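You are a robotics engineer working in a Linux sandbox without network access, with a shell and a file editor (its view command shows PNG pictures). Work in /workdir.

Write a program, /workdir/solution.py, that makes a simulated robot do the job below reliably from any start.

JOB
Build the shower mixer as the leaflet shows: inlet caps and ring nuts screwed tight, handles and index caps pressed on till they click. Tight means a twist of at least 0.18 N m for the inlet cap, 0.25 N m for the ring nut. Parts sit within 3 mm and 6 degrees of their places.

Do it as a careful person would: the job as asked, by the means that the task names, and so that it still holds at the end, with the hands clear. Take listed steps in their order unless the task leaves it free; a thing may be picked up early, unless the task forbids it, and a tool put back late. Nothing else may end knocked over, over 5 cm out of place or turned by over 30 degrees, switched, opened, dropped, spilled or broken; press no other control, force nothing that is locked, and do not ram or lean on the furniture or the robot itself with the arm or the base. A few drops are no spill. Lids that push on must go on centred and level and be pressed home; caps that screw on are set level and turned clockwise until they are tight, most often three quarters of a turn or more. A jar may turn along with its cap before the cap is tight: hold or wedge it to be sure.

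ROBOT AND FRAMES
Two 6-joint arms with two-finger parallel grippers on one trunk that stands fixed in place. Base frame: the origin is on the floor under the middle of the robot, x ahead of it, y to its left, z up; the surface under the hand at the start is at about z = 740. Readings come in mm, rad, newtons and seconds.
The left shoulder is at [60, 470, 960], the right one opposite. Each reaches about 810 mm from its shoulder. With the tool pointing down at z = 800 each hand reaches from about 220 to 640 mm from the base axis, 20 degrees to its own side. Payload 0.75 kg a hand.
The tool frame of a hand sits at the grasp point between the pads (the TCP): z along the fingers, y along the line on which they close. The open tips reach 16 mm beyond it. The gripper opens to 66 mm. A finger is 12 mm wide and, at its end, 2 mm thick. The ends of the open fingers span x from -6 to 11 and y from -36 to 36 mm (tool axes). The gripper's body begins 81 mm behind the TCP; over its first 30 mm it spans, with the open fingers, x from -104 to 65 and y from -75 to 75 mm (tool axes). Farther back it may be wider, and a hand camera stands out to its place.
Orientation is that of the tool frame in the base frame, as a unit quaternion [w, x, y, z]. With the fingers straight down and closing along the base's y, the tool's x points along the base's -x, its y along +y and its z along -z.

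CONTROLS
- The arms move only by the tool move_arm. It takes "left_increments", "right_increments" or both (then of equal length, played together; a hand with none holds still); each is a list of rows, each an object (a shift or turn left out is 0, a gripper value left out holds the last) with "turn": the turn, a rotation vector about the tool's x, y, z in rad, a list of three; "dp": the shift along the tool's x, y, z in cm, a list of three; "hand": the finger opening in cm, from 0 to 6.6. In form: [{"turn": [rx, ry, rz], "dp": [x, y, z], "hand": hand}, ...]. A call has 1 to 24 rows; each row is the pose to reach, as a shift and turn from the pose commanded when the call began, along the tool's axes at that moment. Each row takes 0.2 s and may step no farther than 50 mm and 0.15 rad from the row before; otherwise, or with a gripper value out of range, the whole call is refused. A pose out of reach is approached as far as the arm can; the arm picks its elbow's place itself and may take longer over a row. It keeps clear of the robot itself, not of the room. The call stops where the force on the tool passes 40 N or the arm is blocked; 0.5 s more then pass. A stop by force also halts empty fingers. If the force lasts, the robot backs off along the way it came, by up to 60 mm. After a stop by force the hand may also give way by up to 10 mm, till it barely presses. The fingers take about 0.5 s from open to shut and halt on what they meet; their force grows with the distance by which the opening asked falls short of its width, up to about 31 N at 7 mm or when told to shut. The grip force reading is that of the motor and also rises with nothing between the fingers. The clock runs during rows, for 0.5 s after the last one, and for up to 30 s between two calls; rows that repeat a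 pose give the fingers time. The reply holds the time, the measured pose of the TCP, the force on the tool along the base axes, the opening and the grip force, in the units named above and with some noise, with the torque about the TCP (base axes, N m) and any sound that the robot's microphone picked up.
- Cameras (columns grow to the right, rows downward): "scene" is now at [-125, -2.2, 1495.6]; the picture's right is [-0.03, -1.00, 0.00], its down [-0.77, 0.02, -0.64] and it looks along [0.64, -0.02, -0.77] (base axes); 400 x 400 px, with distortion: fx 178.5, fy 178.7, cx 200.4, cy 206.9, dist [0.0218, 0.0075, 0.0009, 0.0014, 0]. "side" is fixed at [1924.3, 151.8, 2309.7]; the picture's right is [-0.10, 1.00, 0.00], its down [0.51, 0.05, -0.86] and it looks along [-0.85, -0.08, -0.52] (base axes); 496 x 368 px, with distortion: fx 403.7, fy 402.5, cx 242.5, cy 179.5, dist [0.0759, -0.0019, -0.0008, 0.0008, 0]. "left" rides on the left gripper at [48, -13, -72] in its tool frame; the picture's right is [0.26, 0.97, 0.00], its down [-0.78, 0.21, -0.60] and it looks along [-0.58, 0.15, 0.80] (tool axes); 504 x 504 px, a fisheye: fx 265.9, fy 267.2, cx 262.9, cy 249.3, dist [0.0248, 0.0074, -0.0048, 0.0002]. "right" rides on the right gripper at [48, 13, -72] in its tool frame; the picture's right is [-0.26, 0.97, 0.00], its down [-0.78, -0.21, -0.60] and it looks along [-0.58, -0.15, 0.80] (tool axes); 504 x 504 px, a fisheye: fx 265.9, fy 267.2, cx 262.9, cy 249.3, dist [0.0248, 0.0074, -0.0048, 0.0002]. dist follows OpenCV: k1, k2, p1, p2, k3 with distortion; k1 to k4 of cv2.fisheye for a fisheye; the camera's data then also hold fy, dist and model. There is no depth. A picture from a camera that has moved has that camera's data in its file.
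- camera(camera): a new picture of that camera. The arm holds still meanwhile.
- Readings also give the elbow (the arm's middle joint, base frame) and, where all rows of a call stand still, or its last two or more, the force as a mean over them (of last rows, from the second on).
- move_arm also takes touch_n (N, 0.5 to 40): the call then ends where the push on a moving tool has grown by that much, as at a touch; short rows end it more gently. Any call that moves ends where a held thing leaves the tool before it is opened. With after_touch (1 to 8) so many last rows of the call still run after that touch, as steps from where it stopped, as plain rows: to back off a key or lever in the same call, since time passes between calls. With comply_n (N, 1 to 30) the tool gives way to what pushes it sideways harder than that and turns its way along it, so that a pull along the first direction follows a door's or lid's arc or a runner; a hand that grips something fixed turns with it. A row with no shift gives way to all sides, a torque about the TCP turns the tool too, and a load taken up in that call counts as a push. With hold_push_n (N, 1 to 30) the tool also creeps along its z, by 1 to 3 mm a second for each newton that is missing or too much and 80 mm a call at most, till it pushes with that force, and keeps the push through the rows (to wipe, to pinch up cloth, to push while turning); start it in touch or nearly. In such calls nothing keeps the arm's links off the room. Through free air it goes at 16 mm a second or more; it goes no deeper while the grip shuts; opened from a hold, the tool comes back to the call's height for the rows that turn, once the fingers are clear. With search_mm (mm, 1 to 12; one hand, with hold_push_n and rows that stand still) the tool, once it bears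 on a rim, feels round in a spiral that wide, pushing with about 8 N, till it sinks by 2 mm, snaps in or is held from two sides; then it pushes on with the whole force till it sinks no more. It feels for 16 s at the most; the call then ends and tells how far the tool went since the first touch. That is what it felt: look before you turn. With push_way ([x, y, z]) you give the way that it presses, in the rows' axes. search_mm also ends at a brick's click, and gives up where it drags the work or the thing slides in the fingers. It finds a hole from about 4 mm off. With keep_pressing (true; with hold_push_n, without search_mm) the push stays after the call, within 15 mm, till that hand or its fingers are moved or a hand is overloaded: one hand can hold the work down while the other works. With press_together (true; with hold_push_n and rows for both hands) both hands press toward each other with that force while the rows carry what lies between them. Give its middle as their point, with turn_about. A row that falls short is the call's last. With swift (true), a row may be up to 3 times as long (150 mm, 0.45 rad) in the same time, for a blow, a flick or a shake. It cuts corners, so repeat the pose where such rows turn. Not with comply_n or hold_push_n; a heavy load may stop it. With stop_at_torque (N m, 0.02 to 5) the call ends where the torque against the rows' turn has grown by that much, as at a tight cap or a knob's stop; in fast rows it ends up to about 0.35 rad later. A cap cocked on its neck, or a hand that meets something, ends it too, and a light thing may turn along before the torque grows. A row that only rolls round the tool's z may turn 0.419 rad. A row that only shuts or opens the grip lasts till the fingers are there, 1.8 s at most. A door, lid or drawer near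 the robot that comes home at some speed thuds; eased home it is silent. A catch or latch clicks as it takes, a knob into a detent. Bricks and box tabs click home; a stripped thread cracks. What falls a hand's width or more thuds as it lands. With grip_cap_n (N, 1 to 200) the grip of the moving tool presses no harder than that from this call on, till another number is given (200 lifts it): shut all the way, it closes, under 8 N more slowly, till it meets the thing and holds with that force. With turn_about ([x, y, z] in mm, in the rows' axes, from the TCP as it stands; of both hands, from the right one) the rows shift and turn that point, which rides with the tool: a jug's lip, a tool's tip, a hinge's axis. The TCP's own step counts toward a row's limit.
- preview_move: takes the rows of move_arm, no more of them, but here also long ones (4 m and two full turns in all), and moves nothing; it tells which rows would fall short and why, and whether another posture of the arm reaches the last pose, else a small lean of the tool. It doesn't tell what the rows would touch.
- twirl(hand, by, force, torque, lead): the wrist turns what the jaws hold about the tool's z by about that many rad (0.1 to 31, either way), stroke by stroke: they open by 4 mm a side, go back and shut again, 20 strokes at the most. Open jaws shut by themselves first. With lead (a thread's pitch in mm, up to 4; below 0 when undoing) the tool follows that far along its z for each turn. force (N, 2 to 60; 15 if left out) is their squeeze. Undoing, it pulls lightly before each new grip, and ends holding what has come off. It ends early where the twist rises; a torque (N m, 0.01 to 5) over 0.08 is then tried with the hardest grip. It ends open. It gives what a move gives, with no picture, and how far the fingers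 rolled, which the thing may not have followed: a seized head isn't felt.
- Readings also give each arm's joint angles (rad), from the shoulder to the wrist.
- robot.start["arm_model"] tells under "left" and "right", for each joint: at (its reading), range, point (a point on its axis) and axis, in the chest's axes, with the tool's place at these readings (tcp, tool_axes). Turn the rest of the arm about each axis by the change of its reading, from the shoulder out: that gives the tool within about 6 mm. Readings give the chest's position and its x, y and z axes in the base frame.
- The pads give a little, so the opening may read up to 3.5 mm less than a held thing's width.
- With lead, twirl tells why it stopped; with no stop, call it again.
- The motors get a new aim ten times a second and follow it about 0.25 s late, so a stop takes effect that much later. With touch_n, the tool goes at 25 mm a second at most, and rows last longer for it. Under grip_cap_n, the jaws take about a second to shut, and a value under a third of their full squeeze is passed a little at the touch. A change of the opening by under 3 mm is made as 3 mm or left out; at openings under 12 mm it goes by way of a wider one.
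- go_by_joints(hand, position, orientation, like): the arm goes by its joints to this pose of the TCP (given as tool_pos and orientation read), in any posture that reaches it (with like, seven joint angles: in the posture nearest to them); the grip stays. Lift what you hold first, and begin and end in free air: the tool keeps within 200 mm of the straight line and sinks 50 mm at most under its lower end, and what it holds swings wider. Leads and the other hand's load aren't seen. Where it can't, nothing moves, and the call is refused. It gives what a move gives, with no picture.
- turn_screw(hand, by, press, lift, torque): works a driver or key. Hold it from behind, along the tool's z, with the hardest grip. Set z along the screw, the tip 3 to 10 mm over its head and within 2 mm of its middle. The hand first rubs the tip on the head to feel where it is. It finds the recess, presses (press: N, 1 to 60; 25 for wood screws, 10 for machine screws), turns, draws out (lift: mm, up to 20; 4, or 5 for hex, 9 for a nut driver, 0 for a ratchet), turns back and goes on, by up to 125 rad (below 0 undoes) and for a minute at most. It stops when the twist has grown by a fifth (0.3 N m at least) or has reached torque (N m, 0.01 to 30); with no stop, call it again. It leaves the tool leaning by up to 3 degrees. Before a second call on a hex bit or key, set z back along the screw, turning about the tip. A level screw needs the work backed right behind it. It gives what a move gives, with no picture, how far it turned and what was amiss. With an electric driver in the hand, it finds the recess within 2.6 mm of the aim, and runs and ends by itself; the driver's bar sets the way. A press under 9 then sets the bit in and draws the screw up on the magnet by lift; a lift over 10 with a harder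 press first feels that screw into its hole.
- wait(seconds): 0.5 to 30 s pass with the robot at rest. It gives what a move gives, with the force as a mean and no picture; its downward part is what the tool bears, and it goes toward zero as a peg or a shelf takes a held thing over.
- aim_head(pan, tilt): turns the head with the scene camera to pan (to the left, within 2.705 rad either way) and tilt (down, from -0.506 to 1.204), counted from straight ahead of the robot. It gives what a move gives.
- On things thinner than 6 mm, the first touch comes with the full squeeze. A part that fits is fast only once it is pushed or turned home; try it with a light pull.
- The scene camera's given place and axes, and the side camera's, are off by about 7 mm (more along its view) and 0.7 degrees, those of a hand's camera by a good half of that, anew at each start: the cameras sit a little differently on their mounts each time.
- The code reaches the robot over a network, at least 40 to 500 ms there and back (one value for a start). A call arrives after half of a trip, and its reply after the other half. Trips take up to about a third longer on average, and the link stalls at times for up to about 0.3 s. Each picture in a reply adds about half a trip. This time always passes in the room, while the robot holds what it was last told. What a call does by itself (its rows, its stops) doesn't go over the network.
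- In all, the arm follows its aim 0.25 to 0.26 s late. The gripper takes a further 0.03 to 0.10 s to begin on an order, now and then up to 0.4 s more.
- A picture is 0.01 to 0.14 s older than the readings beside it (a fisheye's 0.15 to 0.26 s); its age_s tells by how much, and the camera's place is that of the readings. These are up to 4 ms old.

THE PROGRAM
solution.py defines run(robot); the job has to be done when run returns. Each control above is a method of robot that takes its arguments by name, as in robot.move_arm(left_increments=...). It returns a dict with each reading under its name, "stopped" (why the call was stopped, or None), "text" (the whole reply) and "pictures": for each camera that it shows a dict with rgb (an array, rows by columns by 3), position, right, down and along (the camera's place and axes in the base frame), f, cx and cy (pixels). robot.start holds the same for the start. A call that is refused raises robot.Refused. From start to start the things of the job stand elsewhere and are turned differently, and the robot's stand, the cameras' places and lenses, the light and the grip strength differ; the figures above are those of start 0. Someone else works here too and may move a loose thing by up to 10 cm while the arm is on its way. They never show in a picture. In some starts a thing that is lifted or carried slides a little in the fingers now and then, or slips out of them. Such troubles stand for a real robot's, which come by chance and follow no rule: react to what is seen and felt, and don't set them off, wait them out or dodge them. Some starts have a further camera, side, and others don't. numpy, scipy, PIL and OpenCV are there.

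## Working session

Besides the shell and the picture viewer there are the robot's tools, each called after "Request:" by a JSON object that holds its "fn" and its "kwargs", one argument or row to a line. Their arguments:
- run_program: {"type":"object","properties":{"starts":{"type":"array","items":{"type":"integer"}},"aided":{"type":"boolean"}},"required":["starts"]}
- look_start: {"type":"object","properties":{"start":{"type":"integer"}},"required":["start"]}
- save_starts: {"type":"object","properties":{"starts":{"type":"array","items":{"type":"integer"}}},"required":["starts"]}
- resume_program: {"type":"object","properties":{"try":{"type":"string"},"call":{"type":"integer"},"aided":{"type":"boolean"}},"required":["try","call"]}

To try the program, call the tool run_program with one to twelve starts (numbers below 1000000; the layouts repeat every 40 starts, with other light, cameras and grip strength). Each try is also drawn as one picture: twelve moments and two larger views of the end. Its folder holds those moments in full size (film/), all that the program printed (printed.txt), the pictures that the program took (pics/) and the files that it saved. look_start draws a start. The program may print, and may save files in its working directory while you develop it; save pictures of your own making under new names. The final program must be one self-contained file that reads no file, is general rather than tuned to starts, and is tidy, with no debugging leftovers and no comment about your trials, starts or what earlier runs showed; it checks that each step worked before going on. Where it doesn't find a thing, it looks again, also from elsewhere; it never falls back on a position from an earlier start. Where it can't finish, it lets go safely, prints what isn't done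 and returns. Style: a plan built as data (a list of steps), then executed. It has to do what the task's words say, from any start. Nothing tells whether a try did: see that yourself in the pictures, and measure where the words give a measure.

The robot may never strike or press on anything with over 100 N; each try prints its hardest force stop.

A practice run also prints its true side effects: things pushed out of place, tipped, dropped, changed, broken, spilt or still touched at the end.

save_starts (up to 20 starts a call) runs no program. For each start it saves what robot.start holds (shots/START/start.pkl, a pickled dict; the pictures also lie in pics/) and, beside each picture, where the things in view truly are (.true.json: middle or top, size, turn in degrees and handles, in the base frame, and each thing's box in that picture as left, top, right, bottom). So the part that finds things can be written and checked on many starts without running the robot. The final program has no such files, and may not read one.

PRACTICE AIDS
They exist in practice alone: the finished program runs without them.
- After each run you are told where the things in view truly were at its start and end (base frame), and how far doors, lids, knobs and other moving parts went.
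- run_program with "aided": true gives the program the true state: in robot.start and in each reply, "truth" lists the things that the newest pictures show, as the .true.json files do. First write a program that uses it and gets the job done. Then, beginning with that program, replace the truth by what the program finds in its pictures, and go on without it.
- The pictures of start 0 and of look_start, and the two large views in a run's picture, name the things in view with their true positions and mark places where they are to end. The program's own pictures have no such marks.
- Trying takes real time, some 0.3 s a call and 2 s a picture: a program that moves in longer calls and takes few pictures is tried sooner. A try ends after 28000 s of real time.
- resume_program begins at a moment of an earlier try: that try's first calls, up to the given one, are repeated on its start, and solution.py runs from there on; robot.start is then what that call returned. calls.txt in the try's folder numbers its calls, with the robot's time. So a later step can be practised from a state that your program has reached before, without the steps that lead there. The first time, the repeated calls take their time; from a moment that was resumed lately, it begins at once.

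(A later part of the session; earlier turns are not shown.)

```bash
cd /workdir && ls && wc -l src/*.py && cat src/g_job.py
```

```text
dev
pics
runs
shots
solution.py
src
start0
  127 src/a_math.py
  134 src/b_shape.py
  166 src/c_view.py
  153 src/d_models.py
  393 src/e_arm.py
  216 src/f_search.py
  610 src/g_job.py
 1799 total


# ---------------------------------------------------------------- the job

WORK_SPOT = np.array([303.0, 8.0, TABLE])
SPARE_SPOTS = {"left": np.array([320.0, 240.0, TABLE]), "right": np.array([315.0, -215.0, TABLE])}
LOOKOUTS = [(540, 300, 0.1), (690, 290, 0.4), (600, 450, 0.2), (570, 120, 0.2), (360, 270, 0), (350, 50, 0)]
TRAVEL = TABLE + 125
Seat = namedtuple("Seat", "evidence height")


def direction(heading):
    return np.array([math.cos(heading), math.sin(heading), 0.0])


def carrying(held, foot, heading, lean=(0, 0, 0)):
    """The tool's pose that holds a part with its foot at a point, upright but for a lean."""
    R = rot(EZ * heading) @ DOWN
    R = rot(lean) @ turn_between(R @ held[:3, 2], EZ) @ R
    return pose(R, foot - R @ held[:3, 3])


def heading_for(arm, name, held, foot, yaw):
    """The tool's heading for standing a held part at a point. The plate has to lie along a yaw; with a
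    round part the hand swings aside as far as it must for the wrist to stay well bent."""
    heading = arm.bearing(foot)
    if name == PLATE:
        return heading + wrap(2 * (yaw - yaw_of(carrying(held, foot, heading) @ held))) / 2
    for swing in -arm.way * np.arange(0, 1.35, 0.1):
        q = arm.joints_for(carrying(held, foot, heading + swing))
        if q is not None and q[4] > 0.33 and abs(q[3]) < 1.4:
            break
    return heading + swing


class Job:
    """What is known of the mixer and its parts, and the skills that build it.

    Each arm keeps its own idea of where the body stands, as its own camera shows it."""

    def __init__(self, robot):
        self.arms = {side: Arm(robot, side) for side in ("left", "right")}
        self.body = {}
        self.built = []
        self.parts = {side: [] for side in self.arms}
        self.surveyed = set()
        self.landmarks = []
        self.load = None
        self.delivered = False

    @property
    def assembly(self):
        shape = BODY
        for step in self.built:
            shape = shape.joined(KINDS[step.part].shape, np.array([*step.at, JOINS[step.part].home]))
        return shape

    @property
    def top(self):
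        return max([TOWER_TOP] + [JOINS[step.part].home + KINDS[step.part].height for step in self.built])

    # getting about

    def hanging(self, arm):
        """How far the fingertips, or what they hold, reach below the tool's point."""
        return 18.0 if self.load is None else max(18.0, -(arm.tool[:3, :3] @ self.load[1][:3, 3])[2] + 5)

    def rise(self, arm, height=TRAVEL, step=25.0):
        """Straight up till everything in the hand is above a height."""
        up = height + self.hanging(arm) - arm.tool[2, 3]
        if up > 4:
            arm.go(moved(arm.tool, EZ * min(up, 12)), moved(arm.tool, EZ * up), step=step)
        arm.resync()

    def travel(self, arm, goal, hand=None):
        """Up, across and down to a pose; near goals are approached directly."""
        if norm((goal - arm.tool)[:2, 3]) < 25:
            return arm.go(goal, hand=hand)
        level = TRAVEL + self.hanging(arm)
        corners = [moved(T, EZ * (level - T[2, 3])) for T in (arm.tool, goal) if T[2, 3] < level]
        arm.go(*corners, goal, hand=hand, step=35)

    def park(self, arm):
        self.travel(arm, pose(DOWN, (300, arm.way * 340, 960)), OPEN)

    def take_turn(self, side):
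        """The arm of this side, with the other one out of its way."""
        for arm in self.arms.values():
            arm.resync()
            if arm.side != side and norm(arm.tool[:3, 3] - (300, arm.way * 340, 960)) > 40:
                self.park(arm)
        return self.arms[side]

    # the body

    def find_body(self, arm):
        """Look for the bare body from one place after another."""
        for x, y, heading in ((380, 110, -0.6), (470, 130, -0.5), (400, 30, -0.9), (310, 90, -0.9), (430, 220, -0.2)):
            self.travel(arm, pose(rot(EZ * arm.way * heading) @ DOWN, (x, arm.way * y, 930)), OPEN)
            view = arm.look()
            fit = search_body(view) if arm.white is not None or arm.find_fingers(view) else None
            if fit:
                return upright(view.pose @ fit.pose)
        raise Trouble("the mixer body is nowhere to be seen")

    def calibrate(self, arm, body):
        """Look at the bare body from several sides to learn how far the arm's readings are off."""
        arm.forget_body(body)
        good = 0
        for swing, back, lean in [(0, 130, 0), (1.1, 120, 0), (0.3, 100, 0.35), (-1.1, 120, 0.1), (-0.3, 90, 0)] * 3:
            p = np.r_[body[:2, 3], TABLE + 35]
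            near = arm.stretch(arm.over(p, 0, back, math.inf)) < 590
            self.travel(arm, arm.over(p, swing * (1 if near else 0.6), back, 575, lean))
            view = arm.look()
            fit = search_body(view)
            if fit is None:
                body = self.find_body(arm)
                continue
            if arm.calibrate(view, fit) > 40:
                arm.forget_body(view.pose @ fit.pose)
            else:
                good += 1
            body = upright(view.pose @ fit.pose)
            if good == 5:
                log(arm.side, 'cal', fit.support, body[:3, 3], np.degrees(arm.state[:6]))  # DEV
                self.body[arm.side] = body
                return body
        raise Trouble(f"the {arm.side} hand's pictures of the body do not agree")

    def drag_body(self, arm, body, x):
        """Pull the body toward the work spot by the wall of the tower at x; returns its new pose."""
        top = apply(body, (x, 0, TOWER_TOP))
        grasp, wall = arm.over(top, 0, 0, 570), 14.6 if x < 0 else 13.6
        wall = min((wall * way * grasp[:3, 1] for way in (-1, 1)),
                   key=lambda w: abs(np.cross(top + w - body[:3, 3], WORK_SPOT - body[:3, 3])[2]))
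        inward = grasp[:3, 0] * [1, 1, 0] * 4.5 * math.hypot(*grasp[:2, 2])
        grasp = pose(grasp[:3, :3], top + wall - EZ * 9 - inward) @ pose(None, -TIPS)
        self.travel(arm, moved(grasp, EZ * 40), 22)
        view = arm.look()
        fit = search_body(view)
        shift = apply(view.pose @ fit.pose, (x, 0, TOWER_TOP)) - top if fit else np.full(3, math.inf)
        log('   drag shift', shift)  # DEV
        if norm(shift) < 15:
            grasp = moved(grasp, shift)
            arm.go(moved(grasp, EZ * 14))
            arm.settle(moved(grasp, EZ * 14), 1.2, 2, tries=8)
            arm.push(grasp, step=6)
            log('   drag down', between(arm.tool, grasp)[:3], arm.force)  # DEV
            if between(arm.tool, grasp)[2] > -6:
                arm.shut()
                log('   drag gap', arm.gap)  # DEV
                way = (WORK_SPOT - body[:3, 3]) * [1, 1, 0]
                if arm.gap < 12:
                    arm.push(*(moved(grasp, way * [k, k * k, 0] + unit(way) * 24) for k in (0.5, 1)), step=12)
            arm.release(18)
            self.rise(arm, TABLE + 80, 8)
        self.travel(arm, arm.over(WORK_SPOT + EZ * 35, 0, 130, 575), OPEN)
        view = arm.look()
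        fit = search_body(view)
        return upright(view.pose @ fit.pose) if fit else self.find_body(arm)

    def draw_near(self, step, attempt):
        """Bring the body to where both hands can work on it straight from above."""
        arm = self.take_turn("left")
        body = self.find_body(arm)
        if body[1, 3] < -10:
            arm = self.take_turn("right")
            body = self.find_body(arm)
        body = self.calibrate(arm, body)
        for _ in range(4):
            log('body at', body[:3, 3], truth_of('mixer body'))  # DEV
            if norm((WORK_SPOT - body[:3, 3])[:2]) < 24:
                break
            x = min((-TOWER_X, TOWER_X), key=lambda x: norm(apply(body, (x, 0, 0)) - arm.shoulder))
            body = self.drag_body(arm, body, x)
        if norm((WORK_SPOT - body[:3, 3])[:2]) > 40:
            raise Trouble("the mixer body does not come within reach")
        for side in sorted(self.arms, key=lambda side: side != arm.side):
            other = self.take_turn(side)
            self.calibrate(other, body if other is arm else self.find_body(other))

    def track_body(self, arm, view):
        """Bring this arm's idea of the body's pose up to date; tells whether the picture shows it."""
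        shape, body = self.assembly, self.body[arm.side]
        prior = loose([4, 4, 1], [0.004, 0.004, 0.04])
        fit = view.fit(shape, inv(view.pose) @ body, prior, (8, 6, 4, 3, 2, 1.2, 0.8, 0.8))
        log('      body fit', fit.support, fit.count, between(body, view.pose @ fit.pose)[[0, 1, 2, 5]] * [1, 1, 1, 57]); show('body', shape, fit)  # DEV
        if fit.support < 0.3:
            fit = best_fit([fit] + refits(view, shape, body, [0.0], 0.2))
            log('      body refit', fit.support, fit.count, between(body, view.pose @ fit.pose)[[0, 1, 2, 5]] * [1, 1, 1, 57])  # DEV
        if fit.support > 0.27:
            self.body[arm.side] = upright(view.pose @ fit.pose, (0, 0, 50))
        return fit.support > 0.27

    def regain_body(self, arm):
        """Look from farther off for a body that is no longer where it was."""
        body = self.body[arm.side]
        for swing in (0, 0.6, -0.6):
            self.travel(arm, arm.over(body[:3, 3] + EZ * 35, swing, 170, 575))
            view = arm.look()
            fit = best_fit(refits(view, self.assembly, body, np.arange(-90, 91, 60.0), 0.6))
            if fit and fit.support > 0.33:
                self.body[arm.side] = upright(view.pose @ fit.pose)
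                return
        raise Trouble("the mixer body is nowhere to be seen")

    # finding and taking parts

    def survey(self, arm):
        """Note the loose parts that the hand's camera shows."""
        view = arm.look()
        wanted = {step.part for step in PLAN[1:] if step not in self.built and KINDS[step.part].side == arm.side}
        seen = [s for s in spot_parts(view, sorted(wanted))
                if (np.abs(apply(inv(self.body[arm.side]), s.pose[:3, 3])[:2]) > (92, 70)).any()]
        log('      sees', *(f"{s.name} {s.score:.2f} {s.pose[:2, 3].round()}" for s in seen if s.score > 0.05))  # DEV
        self.parts[arm.side] = apart(seen + [s._replace(score=0.85 * s.score) for s in self.parts[arm.side]])
        self.landmarks += [s.pose[:3, 3] for s in seen if s.score > 0.2 and s.name != STRAINER]
        return view, seen

    def plausible(self, sighting):
        """Parts stand among the others or on the way to the body; elsewhere the hand could meet furniture."""
        at = sighting.pose[:3, 3]
        return sighting.score > 0.02 and (norm(at - WORK_SPOT) < 260 or any(norm(at - p) < 150 for p in self.landmarks))

    def look_out(self, arm, x, y, lean):
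        self.travel(arm, arm.over(np.array([x, arm.way * y, TABLE]), 0, 170, 540, lean), OPEN)
        self.survey(arm)

    def examine(self, arm, sighting):
        """A close look at a sighted part: the picture and the part as it shows there, or None."""
        name, at = sighting.name, sighting.pose[:3, 3]
        goal = arm.over(at + EZ * KINDS[name].height, 0, 80 if name == PLATE else 55, lean=0.15)
        self.travel(arm, moved(goal, EZ * max(0, TRAY + 90 - goal[2, 3])), OPEN)
        self.parts[arm.side] = [s for s in self.parts[arm.side] if norm(s.pose[:3, 3] - at) > 20]
        view, seen = self.survey(arm)
        for s in seen:
            if s.name == name and norm(s.pose[:3, 3] - at) < 30 and s.score > 0.06:
                return view, s
        self.parts[arm.side] = [s for s in self.parts[arm.side] if s.name != name or norm(s.pose[:3, 3] - at) > 30]
        return None

    def locate(self, arm, name):
        """Find a part of this kind and hover over it: the picture and the sighting."""
        if arm.side not in self.surveyed:
            self.surveyed.add(arm.side)
            for spot in LOOKOUTS[:2]:
                self.look_out(arm, *spot)
        for spot in LOOKOUTS + [None]:
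            for _ in range(2):
                likely = [s for s in self.parts[arm.side] if s.name == name and self.plausible(s)]
                found = self.examine(arm, likely[0]) if likely else None
                if found:
                    return found
            if spot:
                self.look_out(arm, *spot)
        raise Trouble(f"no {name} is to be seen")

    def plan_grasp(self, arm, name, part, attempt, by_web):
        """The tool's pose and opening for taking a part: clear of its neighbours, leaning where the reach asks."""
        kind = KINDS[name]
        point = part[:3, 3] + EZ * (kind.hold + 1.5 * by_web)
        if name == PLATE:
            swing = wrap(2 * (yaw_of(part) + by_web * math.pi / 2 - arm.bearing(point))) / 2
            return arm.over(point, swing, 0, 575 if by_web else math.inf) @ pose(None, -TIPS), 53 if by_web else OPEN
        gap = min(OPEN, max(kind.width + 15, 2 * kind.radius + 8))
        others = [s for s in self.parts[arm.side] if norm(s.pose[:3, 3] - part[:3, 3]) > 15 and s.score > 0.02]
        reach = REACH if arm.stretch(arm.over(point, 0, 0, math.inf, 0.4)) < REACH else 575
        options = []
        for swing in np.arange(-1.2, 1.3, 0.2):
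            T = arm.over(point, swing, 0, reach, 0.12 if arm.side == "left" else 0.28) @ pose(None, -TIPS)
            T = moved(T, EZ * 4.7 * abs(T[2, 0]))
            if arm.joints_for(T) is not None:
                crowding = max(0, 7 - finger_clearance(T, gap, others))
                options.append((crowding + abs(swing - (0, 0.8, -0.8)[attempt % 3]) + 10 * (1 + T[2, 2]), T))
        if not options:
            raise Trouble(f"the {name} is out of reach")
        return min(options, key=lambda pair: pair[0])[1], gap

    def grasp(self, arm, name, view, part, attempt=0, by_web=False):
        """Take the part that this picture shows near a pose, lift it and check that it is held."""
        kind = KINDS[name]
        prior = loose([4, 4, 2.5], [0.003, 0.003, 0.04 if name == PLATE else 0.001])
        fit = view.fit(kind.shape, inv(view.pose) @ part, prior, (2, 1.5, 1, 1))
        part = upright(view.pose @ fit.pose)
        log('   part fit', fit.support, part[:3, 3]); show(name, kind.shape, fit)  # DEV
        grasp, gap = self.plan_grasp(arm, name, part, attempt, by_web)
        above = EZ * (kind.height - kind.hold + 12)
        arm.go(moved(grasp, above + EZ * 12), moved(grasp, above), step=15, hand=gap)
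        view = arm.look()
        prior = np.linalg.inv(np.linalg.inv(fit.info + prior) + np.linalg.inv(loose([1.5, 1.5, 0.5], 0.003)))
        fit = view.fit(kind.shape, inv(view.pose) @ part, prior, (5, 3, 2, 1.5, 1, 1))
        log('   part fit', fit.support, (view.pose @ fit.pose - part)[:3, 3], 'lean', math.acos(-grasp[2, 2]), 'swing', wrap(yaw_of(grasp) - math.pi - arm.bearing(grasp[:3, 3]))); show(name, kind.shape, fit)  # DEV
< truncated lines 309-315 >
...gers on a part and lift it."""
        least, most = gaps or KINDS[name].width + np.array([-3.5, 2])
        spin = 0.02 if name == PLATE else 0.08
        arm.settle(moved(grasp, above), 1.5 if name == PLATE else 2.5, 4, 0.03, spin, tries=6)
        arm.push(moved(grasp, EZ * 1.5), step=6)
        if between(arm.tool, grasp)[2] < -6:
            raise Trouble(f"the fingers do not get down beside the {name}")
        arm.settle(grasp, 1.2, 1.0, 0.025, spin, tries=10)
        held = inv(arm.tool) @ part
        held[1, 3] = 0
        arm.shut()
        self.parts[arm.side] = [s for s in self.parts[arm.side] if norm(s.pose[:3, 3] - part[:3, 3]) > 20]
        log('   gap', arm.gap)  # DEV
        if not least < arm.gap < most:
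            raise Trouble(f"the fingers did not close on the {name}")
        self.load = name, held, arm.gap
        self.rise(arm, step=20)
        self.check_hold(arm)

    def check_hold(self, arm):
        """A picture of the part in the hand, and whether it plainly shows how the part sits there now."""
        name, held, gap = self.load
        if arm.gap < gap - 8:
            self.load = None
            raise Trouble(f"the {name} has slipped out of the fingers")
        view = arm.look()
        fit = fit_held(view, arm.mount, name, held)
        log('      held fit', fit.support, fit.count, twist(inv(held) @ arm.mount @ fit.pose) * [1, 1, 1, 57, 57, 57], arm.gap); show(name, KINDS[name].shape, fit)  # DEV
        if fit.support > 0.33:
            self.load = name, arm.mount @ fit.pose, gap
        view.in_front = [(KINDS[name].shape, inv(arm.mount) @ self.load[1])]
        return view, fit.support > 0.33

    def set_down(self, arm):
        """Stand the part in the hand on a free spot of the table and let go of it."""
        name, held, _ = self.load
        spot = SPARE_SPOTS[arm.side]
        heading = heading_for(arm, name, held, spot, math.pi / 2)
        self.travel(arm, carrying(held, spot + EZ * 15, heading))
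        self.lower(arm, lambda z: carrying(held, spot + EZ * z, heading), spot, 5, -1)
        self.parts[arm.side].insert(0, Sighting(1.0, name, upright(arm.tool @ held)))
        self.delivered = False
        self.let_go(arm)

    def let_go(self, arm):
        name, held, gap = self.load
        self.load = None
        arm.release(gap + 14)
        self.rise(arm, (arm.tool @ held)[2, 3] + KINDS[name].height + 8, 8)

    def fetch(self, arm, name, attempt):
        """Take a part from wherever it stands. The plate is too far off to be held across its width
        at once: it is first brought near by the web between its holes."""
        view, sighting = self.locate(arm, name)
        if name == PLATE and norm(sighting.pose[:3, 3] - SPARE_SPOTS[arm.side]) > 60:
            self.grasp(arm, name, view, sighting.pose, by_web=True)
            self.set_down(arm)
            view, sighting = self.locate(arm, name)
        self.grasp(arm, name, view, sighting.pose, attempt)

    # putting parts on

    def lower(self, arm, at, origin, z, goal):
        """Let the held part down in stages, through the poses at(z), till it is at the goal or stays
        behind; heights count from origin. Returns the height that it got to."""
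        while True:
            z = max(z - 6, goal - 6)
            arm.push(at(z), turn=0.05)
            reached = (arm.tool @ self.load[1])[2, 3] - origin[2]
            log('      lower', z, (arm.tool @ self.load[1])[:3, 3] - origin, arm.force)  # DEV
            if reached < goal + 1 or reached > z + 6 or z <= goal - 6:
                return reached

    def aim_at(self, arm, step, z):
        """The point at a height over a step's place, and the heading of the tool that brings the part there."""
        body = self.body[arm.side]
        seat = apply(body, (*step.at, JOINS[step.part].rest))
        return apply(body, (*step.at, z)), heading_for(arm, step.part, self.load[1], seat, yaw_of(body))

    def line_up(self, arm, step):
        """Bring the held part over its place. It is looked at against the bare table on the way, and
        then together with the body from two heights."""
        rim = JOINS[step.part].rim
        for aside in ((70, 125), (20, 160)):
            porch = self.body[arm.side][:3, 3] + (aside[0], arm.way * aside[1], TRAVEL - TABLE)
            self.travel(arm, carrying(self.load[1], porch, self.aim_at(arm, step, rim)[1]))
            if self.check_hold(arm)[1]:
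                break
        else:
            raise Trouble(f"the {step.part} does not sit in the fingers as it should")
        self.delivered = True
        for z in (max(rim + 16, self.top + 8), rim + 8):
            for _ in range(3):
                self.travel(arm, carrying(self.load[1], *self.aim_at(arm, step, z)))
                before = self.body[arm.side]
                if not self.track_body(arm, self.check_hold(arm)[0]):
                    self.regain_body(arm)
                elif norm(apply(before, (*step.at, 0)) - apply(self.body[arm.side], (*step.at, 0))) < 8:
                    break
            else:
                raise Trouble("the mixer body does not show clearly")

    def mate(self, arm, step, attempt):
        """Set the part on tilted, slide it till its low edge catches, right it and let it down.
        Tells whether it went on."""
        join, held = JOINS[step.part], self.load[1]
        rim, heading = self.aim_at(arm, step, join.rim)
        low = -direction(heading)
        if step.part == PLATE:
            low = np.cross(EZ, low)
            low *= np.sign(low @ (arm.shoulder - rim))
        axis = np.cross(EZ, low)
        aim, slide = rim + axis * (0, 0, 1, -1, 0)[attempt], join.slide * (1 + 0.15 * attempt)

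        def at(z, along=0.0, tilt=0.0):
            return carrying(held, aim + EZ * z + low * along, heading, axis * tilt)

        start = at(join.radius * join.tilt + 2.5, -slide, join.tilt)
        arm.go(moved(start, EZ * 3), start, step=3)
        arm.settle(start, 0.9, 1.5, 0.02, 0.008 if step.part == PLATE else 0.08, held[:3, 3])
        arm.push(at(-2.5, -slide, join.tilt), at(-6, slide, join.tilt), step=1.3)
        log('   mate', (arm.tool @ held)[:3, 3] - rim, arm.force, 'q34', arm.q[3:5] * 100, 'swing', wrap(heading - arm.bearing(rim)))  # DEV
        arm.push(at(-8, np.sign(slide)), step=1.5, turn=0.025)
        depth, rest = (arm.tool @ held)[2, 3] - rim[2], join.rest - join.rim
        log('   mate', (arm.tool @ held)[:3, 3] - rim, arm.force)  # DEV
        if rest + 1 < depth < -1:
            depth = self.lower(arm, at, rim, -8, rest)
        if depth < max(rest + 1.5, rest / 2):
            return True
        peek(arm, step)  # DEV
        arm.push(at(10), step=4)
        return False

    def view_seat(self, arm, step, swing):
        """Look at a step's place from one side, and fit its part there at any height."""
        kind, join = KINDS[step.part], JOINS[step.part]
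        for _ in range(2):
            point = apply(self.body[arm.side], (*step.at, max(self.top, join.rim + kind.height) + 10))
            self.travel(arm, arm.over(point, swing, 16, 570 if swing else REACH, 0.15), OPEN)
            view = arm.look()
            view.in_front = [(kind.shape, inv(view.pose) @ self.body[arm.side] @ flat_pose(*step.at, join.rest))]
            if self.track_body(arm, view):
                break
            self.regain_body(arm)
        body = inv(view.pose) @ self.body[arm.side]
        view.in_front = [(self.assembly, body)] if step.part != PLATE else []
        prior = loose([0.5, 0.5, 3], [0.01, 0.01, 0.003])
        fits = [view.fit(kind.shape, body @ flat_pose(*step.at, z), prior, (3, 2, 1.2, 1))
                for z in np.arange(join.home, join.rim + 3, 3)]
        fit = max(fits, key=lambda f: f.support * math.sqrt(f.count))
        at = (inv(body) @ fit.pose)[:3, 3]
        evidence = fit.support + 0.3 * colour_gain(view, self.body[arm.side], self.assembly, step.part, at)
        log('   height', at[2], evidence, fit.count, [round(f.support, 2) for f in fits], relation(step)); show(step.part, kind.shape, fit)  # DEV
        return Seat(evidence, at[2])

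    def inspect(self, arm, step, most):
        """How a step's part sits on its place, or None if it is not there. Unless it plainly sits no
        higher than this, it is looked at from other sides too."""
        seats = []
        for swing in (0, 0.8, -0.8):
            seats.append(self.view_seat(arm, step, swing))
            if seats[-1].evidence > 0.45 and seats[-1].height <= most:
                return seats[-1]
        best = max(seats, key=lambda seat: seat.evidence)
        return best if best.evidence > 0.4 else None

    def confirm(self, arm, step, most):
        seat = self.inspect(arm, step, most)
        if seat is None:
            raise Trouble(f"the {step.part} does not sit on its place")
        if seat.height > most:
            raise Trouble(f"the {step.part} sits too high")

    def retake(self, arm, step, height):
        """Take a part that sits high or askew on its place back into the hand."""
        kind = KINDS[step.part]
        part = self.body[arm.side] @ flat_pose(*step.at, height)
        grasp, gap = self.plan_grasp(arm, step.part, part, 0, False)
        above = EZ * (kind.height - kind.hold + 16)
        self.travel(arm, moved(grasp, above), gap + 6)
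        self.close_on(arm, step.part, part, grasp, above)

    def put_on(self, step, attempt):
        """Fetch a part and put it on its place, unless it is there already; returns its arm."""
        arm, join = self.take_turn(KINDS[step.part].side), JOINS[step.part]
        if self.delivered:
            seat = self.inspect(arm, step, join.rest + 4)
            if seat and seat.height <= join.rest + 4:
                return arm
            self.delivered = False
            self.retake(arm, step, seat.height if seat else join.rest + 1)
        else:
            self.fetch(arm, step.part, attempt)
        arm.clicked = False
        for again in range(5):
            self.line_up(arm, step)
            if self.mate(arm, step, again):
                self.let_go(arm)
                self.confirm(arm, step, join.rest + 4)
                return arm
        raise Trouble(f"the {step.part} does not go on")

    def screw_on(self, step, attempt):
        """Put a part on its thread and turn it clockwise, stroke by stroke, till it stops. It is then
        pulled tight in further grips, in each of which the fingers slip round it."""
        arm, kind, join = self.put_on(step, attempt), KINDS[step.part], JOINS[step.part]
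        wrench = Wrench(arm, step.part, apply(self.body[arm.side], (*step.at, join.home + 4.5)))
        wrench.come_down()
        twists, free = [], True
        for _ in range(16):
            if free:
                free = wrench.stroke()
                continue
            twists.append(wrench.strain())
            peek(arm, step)  # DEV
            if twists[-1] < 0.17:
                twists, free = [], True
            elif len(twists) > (1 if max(twists) > join.twist + 0.1 else 3):
                break
        log('   twists', *twists)  # DEV
        self.rise(arm, TABLE + max(join.home + kind.height, self.top) + 10, 8)
        if max(twists, default=0) < join.twist + 0.03:
            raise Trouble(f"the {step.part} does not get tight")
        self.confirm(arm, step, join.home + 2.5)

    def press_on(self, step, attempt):
        """Put a part on and press it firmly with the shut fingertips till it has clicked."""
        arm, kind, join = self.put_on(step, attempt), KINDS[step.part], JOINS[step.part]
        touch = arm.over(apply(self.body[arm.side], (*step.at, join.rest + kind.height))) @ pose(None, -TIPS)
        arm.go(moved(touch, EZ * 12), hand=0)
        arm.go(moved(touch, EZ * 4), step=4)
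        arm.settle(moved(touch, EZ * 4), 1.2, 2)
        drift = np.zeros(3)
        for depth in range(8, 50, 4):
            path = arm.route([moved(touch, drift - EZ * depth)], 8, 0.1)
            pressed = path is not None and arm.follow(path[:1] + path[-1:])
            drift += 0.6 * between(arm.tool, touch)[:3] * [1, 1, 0]
            log('      press', depth, between(touch, arm.tool)[:3], arm.force, arm.clicked)  # DEV
            if not pressed or arm.force[2] > (24 if arm.clicked else 34):
                break
        arm.push(moved(touch, EZ * 15), step=8)
        arm.resync()
        if not arm.clicked:
            raise Trouble(f"the {step.part} does not click")
        self.confirm(arm, step, join.home + 2.5)

    def recover(self):
        """Free the hands after a mishap: stand down what is held, open and rise."""
        for arm in self.arms.values():
            if self.load and KINDS[self.load[0]].side == arm.side:
                if arm.gap > 5:
                    self.rise(arm)
                    self.set_down(arm)
                self.load = None
            if arm.tool[2, 3] < TRAVEL:
                arm.release(arm.gap + 14)
            self.rise(arm, step=12)


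# ---------------------------------------------------------------- the plan

Step = namedtuple("Step", "skill part at")
NECKS, HOT, COLD = [(0, -NECK_Y), (0, NECK_Y)], (-TOWER_X, 0), (TOWER_X, 0)
PLAN = [
    Step(Job.draw_near, "mixer body", None),
    *(Step(Job.put_on, STRAINER, at) for at in NECKS),
    *(Step(Job.screw_on, "inlet cap", at) for at in NECKS),
    Step(Job.put_on, "red cartridge", HOT),
    Step(Job.put_on, "blue cartridge", COLD),
    *(Step(Job.screw_on, "ring nut", at) for at in (HOT, COLD)),
    *(Step(Job.put_on, "chrome sleeve", at) for at in (HOT, COLD)),
    Step(Job.put_on, PLATE, (0, 0)),
    Step(Job.press_on, "red handle", HOT),
    Step(Job.press_on, "blue handle", COLD),
    Step(Job.press_on, "red index cap", HOT),
    Step(Job.press_on, "blue index cap", COLD),
]


def carry_out(job, step, mishaps):
    """Try a step a few times; tells whether it got done."""
    job.delivered = False
    for attempt in range(6):
        try:
            step.skill(job, step, attempt)
            return True
        except mishaps as trouble:
            print(f"{step.part}: {trouble}")
            log('TROUBLE', trouble, relation(step))  # DEV
        try:
            job.recover()
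        except mishaps as trouble:
            print(f"while freeing the hands: {trouble}")
            log('TROUBLE in recover', trouble)  # DEV
    return False


def run(robot):
    job, mishaps = Job(robot), (Trouble, robot.Refused)
    left = list(PLAN)
    job, left = dev_begin(job, left)  # DEV
    while left and carry_out(job, left[0], mishaps):
        step = left.pop(0)
        if step.at:
            job.built.append(step)
        dev_step(job, step, left)  # DEV
    for arm in job.arms.values():
        try:
            job.park(arm)
        except mishaps as trouble:
            print(f"while clearing the hands: {trouble}")
    print("Not done: " + ", ".join(step.part for step in left) if left else "The mixer is built.")
```

```bash
cd /workdir && ls runs | tail -20 && head -80 runs/023_start77/log.txt
```

```text
021_start4
021_start8
022_start40
022_start66
022_start67
022_start69
022_start72
022_start73
022_start74
022_start75
022_start76
022_start77
022_start78
022_start79
023_start66
023_start69
023_start72
023_start75
023_start76
023_start77
15 left cal 0.5 [468.3  74.6 740. ] [-0.   0.2 -0.7  0.9 -1.2 -1.3]
15 body at [468.3  74.6 740. ] [([462.0, 77.0, 769.0], -7.0)]
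17    drag shift [inf inf inf]
19 body at [466.8  74.4 740.2] [([462.0, 77.0, 769.0], -7.0)]
21    drag shift [inf inf inf]
23 body at [466.8  74.3 740. ] [([462.0, 77.0, 769.0], -7.0)]
25    drag shift [inf inf inf]
27 body at [467.   74.5 740.4] [([462.0, 77.0, 769.0], -7.0)]
29    drag shift [inf inf inf]
31 TROUBLE the mixer body does not come within reach 
43 left cal 0.5 [468.2  74.5 740.1] [-0.   0.2 -0.6  0.8 -1.2 -1.3]
43 body at [468.2  74.5 740.1] [([462.0, 77.0, 769.0], -7.0)]
45    drag shift [inf inf inf]
47 body at [466.6  74.7 740.6] [([462.0, 77.0, 769.0], -7.0)]
49    drag shift [inf inf inf]
51 body at [466.9  74.5 740.2] [([462.0, 77.0, 769.0], -7.0)]
53    drag shift [inf inf inf]
55 body at [466.7  74.9 740.3] [([462.0, 77.0, 769.0], -7.0)]
57    drag shift [inf inf inf]
59 TROUBLE the mixer body does not come within reach 
71 left cal 0.54 [468.2  74.6 739.7] [-0.   0.2 -0.6  0.8 -1.1 -1.2]
71 body at [468.2  74.6 739.7] [([462.0, 77.0, 769.0], -7.0)]
73    drag shift [inf inf inf]
75 body at [467.1  75.3 740.1] [([462.0, 77.0, 769.0], -7.0)]
77    drag shift [inf inf inf]
79 body at [466.6  75.2 740.7] [([462.0, 77.0, 769.0], -7.0)]
81    drag shift [inf inf inf]
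83 body at [466.5  75.  740.6] [([462.0, 77.0, 769.0], -7.0)]
85    drag shift [inf inf inf]
87 TROUBLE the mixer body does not come within reach 
99 left cal 0.49 [468.3  75.  739.9] [-0.   0.1 -0.6  0.8 -1.1 -1.3]
99 body at [468.3  75.  739.9] [([462.0, 77.0, 769.0], -7.0)]
101    drag shift [inf inf inf]
103 body at [467.2  75.  740.6] [([462.0, 77.0, 769.0], -7.0)]
105    drag shift [inf inf inf]
107 body at [467.1  75.2 740.2] [([462.0, 77.0, 769.0], -7.0)]
109    drag shift [inf inf inf]
111 body at [466.5  75.3 740.4] [([462.0, 77.0, 769.0], -7.0)]
113    drag shift [inf inf inf]
115 TROUBLE the mixer body does not come within reach 
127 left cal 0.53 [468.5  74.7 740. ] [-0.   0.2 -0.6  0.8 -1.2 -1.3]
127 body at [468.5  74.7 740. ] [([462.0, 77.0, 769.0], -7.0)]
129    drag shift [inf inf inf]
131 body at [467.1  74.8 740.3] [([462.0, 77.0, 769.0], -7.0)]
133    drag shift [inf inf inf]
135 body at [467.2  75.1 740.8] [([462.0, 77.0, 769.0], -7.0)]
137    drag shift [ 0.7  0.  -0.8]
138       settle 0 [0.9 0.2 0.4] [-2.  -1.1  2.6]
139    drag down [ 0.8  0.1 -0.2] [ 0.1 -1.   2.2]
140    drag gap 4.4
141 MOVED mixer body [299.0, 19.0, 769.0] [740.0, 798.0] tilt 0 from [462.  77. 769.]
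146 body at [304.7  17.7 739.4] [([299.0, 19.0, 769.0], 6.0)]
156 left cal 0.49 [304.8  17.1 739.7] [ 0.   0.2 -0.6  0.8 -1.2 -1.4]
169 right cal 0.54 [289.6  27.6 739.8] [-0.  -0.1  0.6  2.7 -0.7 -1.2]
170 DONE 1 mixer body t=283 
173       sees ring nut 0.46 [637. 270.] ring nut 0.34 [636. 362.] inlet cap 0.28 [473. 289.] red cartridge 0.28 [547. 323.] blue cartridge 0.24 [571. 372.] mesh strainer 0.18 [472. 344.] ring nut 0.15 [661. 614.] mesh strainer 0.14 [473. 399.] ring nut 0.11 [636. 321.] ring nut 0.11 [718. 244.] ring nut 0.11 [733. 189.] inlet cap 0.08 [473. 225.] ring nut 0.07 [575. 407.]
175       sees ring nut 0.39 [634. 362.] ring nut 0.34 [635. 270.] blue cartridge 0.20 [571. 373.] ring nut 0.10 [680. 165.] ring nut 0.09 [662. 219.] ring nut 0.09 [661. 300.]
177       sees ring nut 0.43 [637. 270.] red cartridge 0.37 [547. 323.] blue cartridge 0.31 [572. 372.] mesh strainer 0.27 [472. 400.] inlet cap 0.26 [475. 225.] ring nut 0.24 [633. 364.] inlet cap 0.19 [475. 287.] ring nut 0.14 [644. 408.] ring nut 0.12 [648. 224.] ring nut 0.11 [475. 158.] ring nut 0.10 [581. 405.] mesh strainer 0.08 [472. 344.] inlet cap 0.06 [565. 348.]
177    part fit 0.63 [472.9 344.5 743.5]
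179    part fit 0.83 [-0.6 -0.6  1.4] lean 0.12 swing -1.2
179       settle 0 [-1.  -0.7  0.4] [1.6 3.8 0.8]
183       settle 3 [-1.   0.  -0.2] [-2.2 -2.8  5.8]
184    gap 11.8
186       held fit 0.82 29 [ 0.5 -0.2 -1.  -0.6 -0.3  0. ] 11.8
188       held fit 0.88 29 [ 0.  -0.2 -0.4 -0.1  0.1 -0. ] 11.8
190       held fit 0.82 30 [-0.   0.1 -0.2  0.4 -0.  -0. ] 11.8
190       body fit 0.55 693 [-0.3  0.  -0.1  0.1]
192       held fit 0.73 29 [ 0.4 -0.7 -0.5 -0.6 -0.5  0. ] 11.8
192       body fit 0.58 616 [ 0.2 -0.1  0.2 -0. ]
198       settle 5 [-0.1 -0.4 -1.5] [ 3.6 -2.3  3.4]
199    mate [-0.2  0.7 -3.6] [  7.9 -15.   -3. ] q34 [-0.1 84.5] swing 0.0
200    mate [ 0.1  1.2 -8.3] [-4.6 13.1  1.9]
201       lower -14 [  0.3   0.3 -12.1] [-3.1  9.   6.3]
206       body fit 0.57 646 [-0.2  0.2 -0.   0. ]
206    height 29.48 0.94 38 [0.71, 0.71, 0.69, 0.31, 0.36, 0.36] TRUE off [0.2 0.7] z [28. 50.] tilt 0 yaw -72.0 body [299.  19.] 6
207 DONE 2 mesh strainer t=341 TRUE off [0.2 0.7] z [28. 50.] tilt 0 yaw -72.0 body [299.  19.] 6
209       sees ring nut 0.29 [637. 360.] blue cartridge 0.28 [572. 371.] inlet cap 0.28 [475. 224.] inlet cap 0.26 [474. 287.] ring nut 0.13 [648. 308.] ring nut 0.12 [646. 399.] mesh strainer 0.10 [472. 399.] inlet cap 0.08 [496. 247.]
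209    part fit 0.63 [472.4 399.3 743.2]
211    part fit 0.84 [-0.1 -0.   0.5] lean 0.12 swing 0.0
212       settle 1 [ 1.6 -0.2  2.4] [ 2.9 -1.7 -0.4]
```

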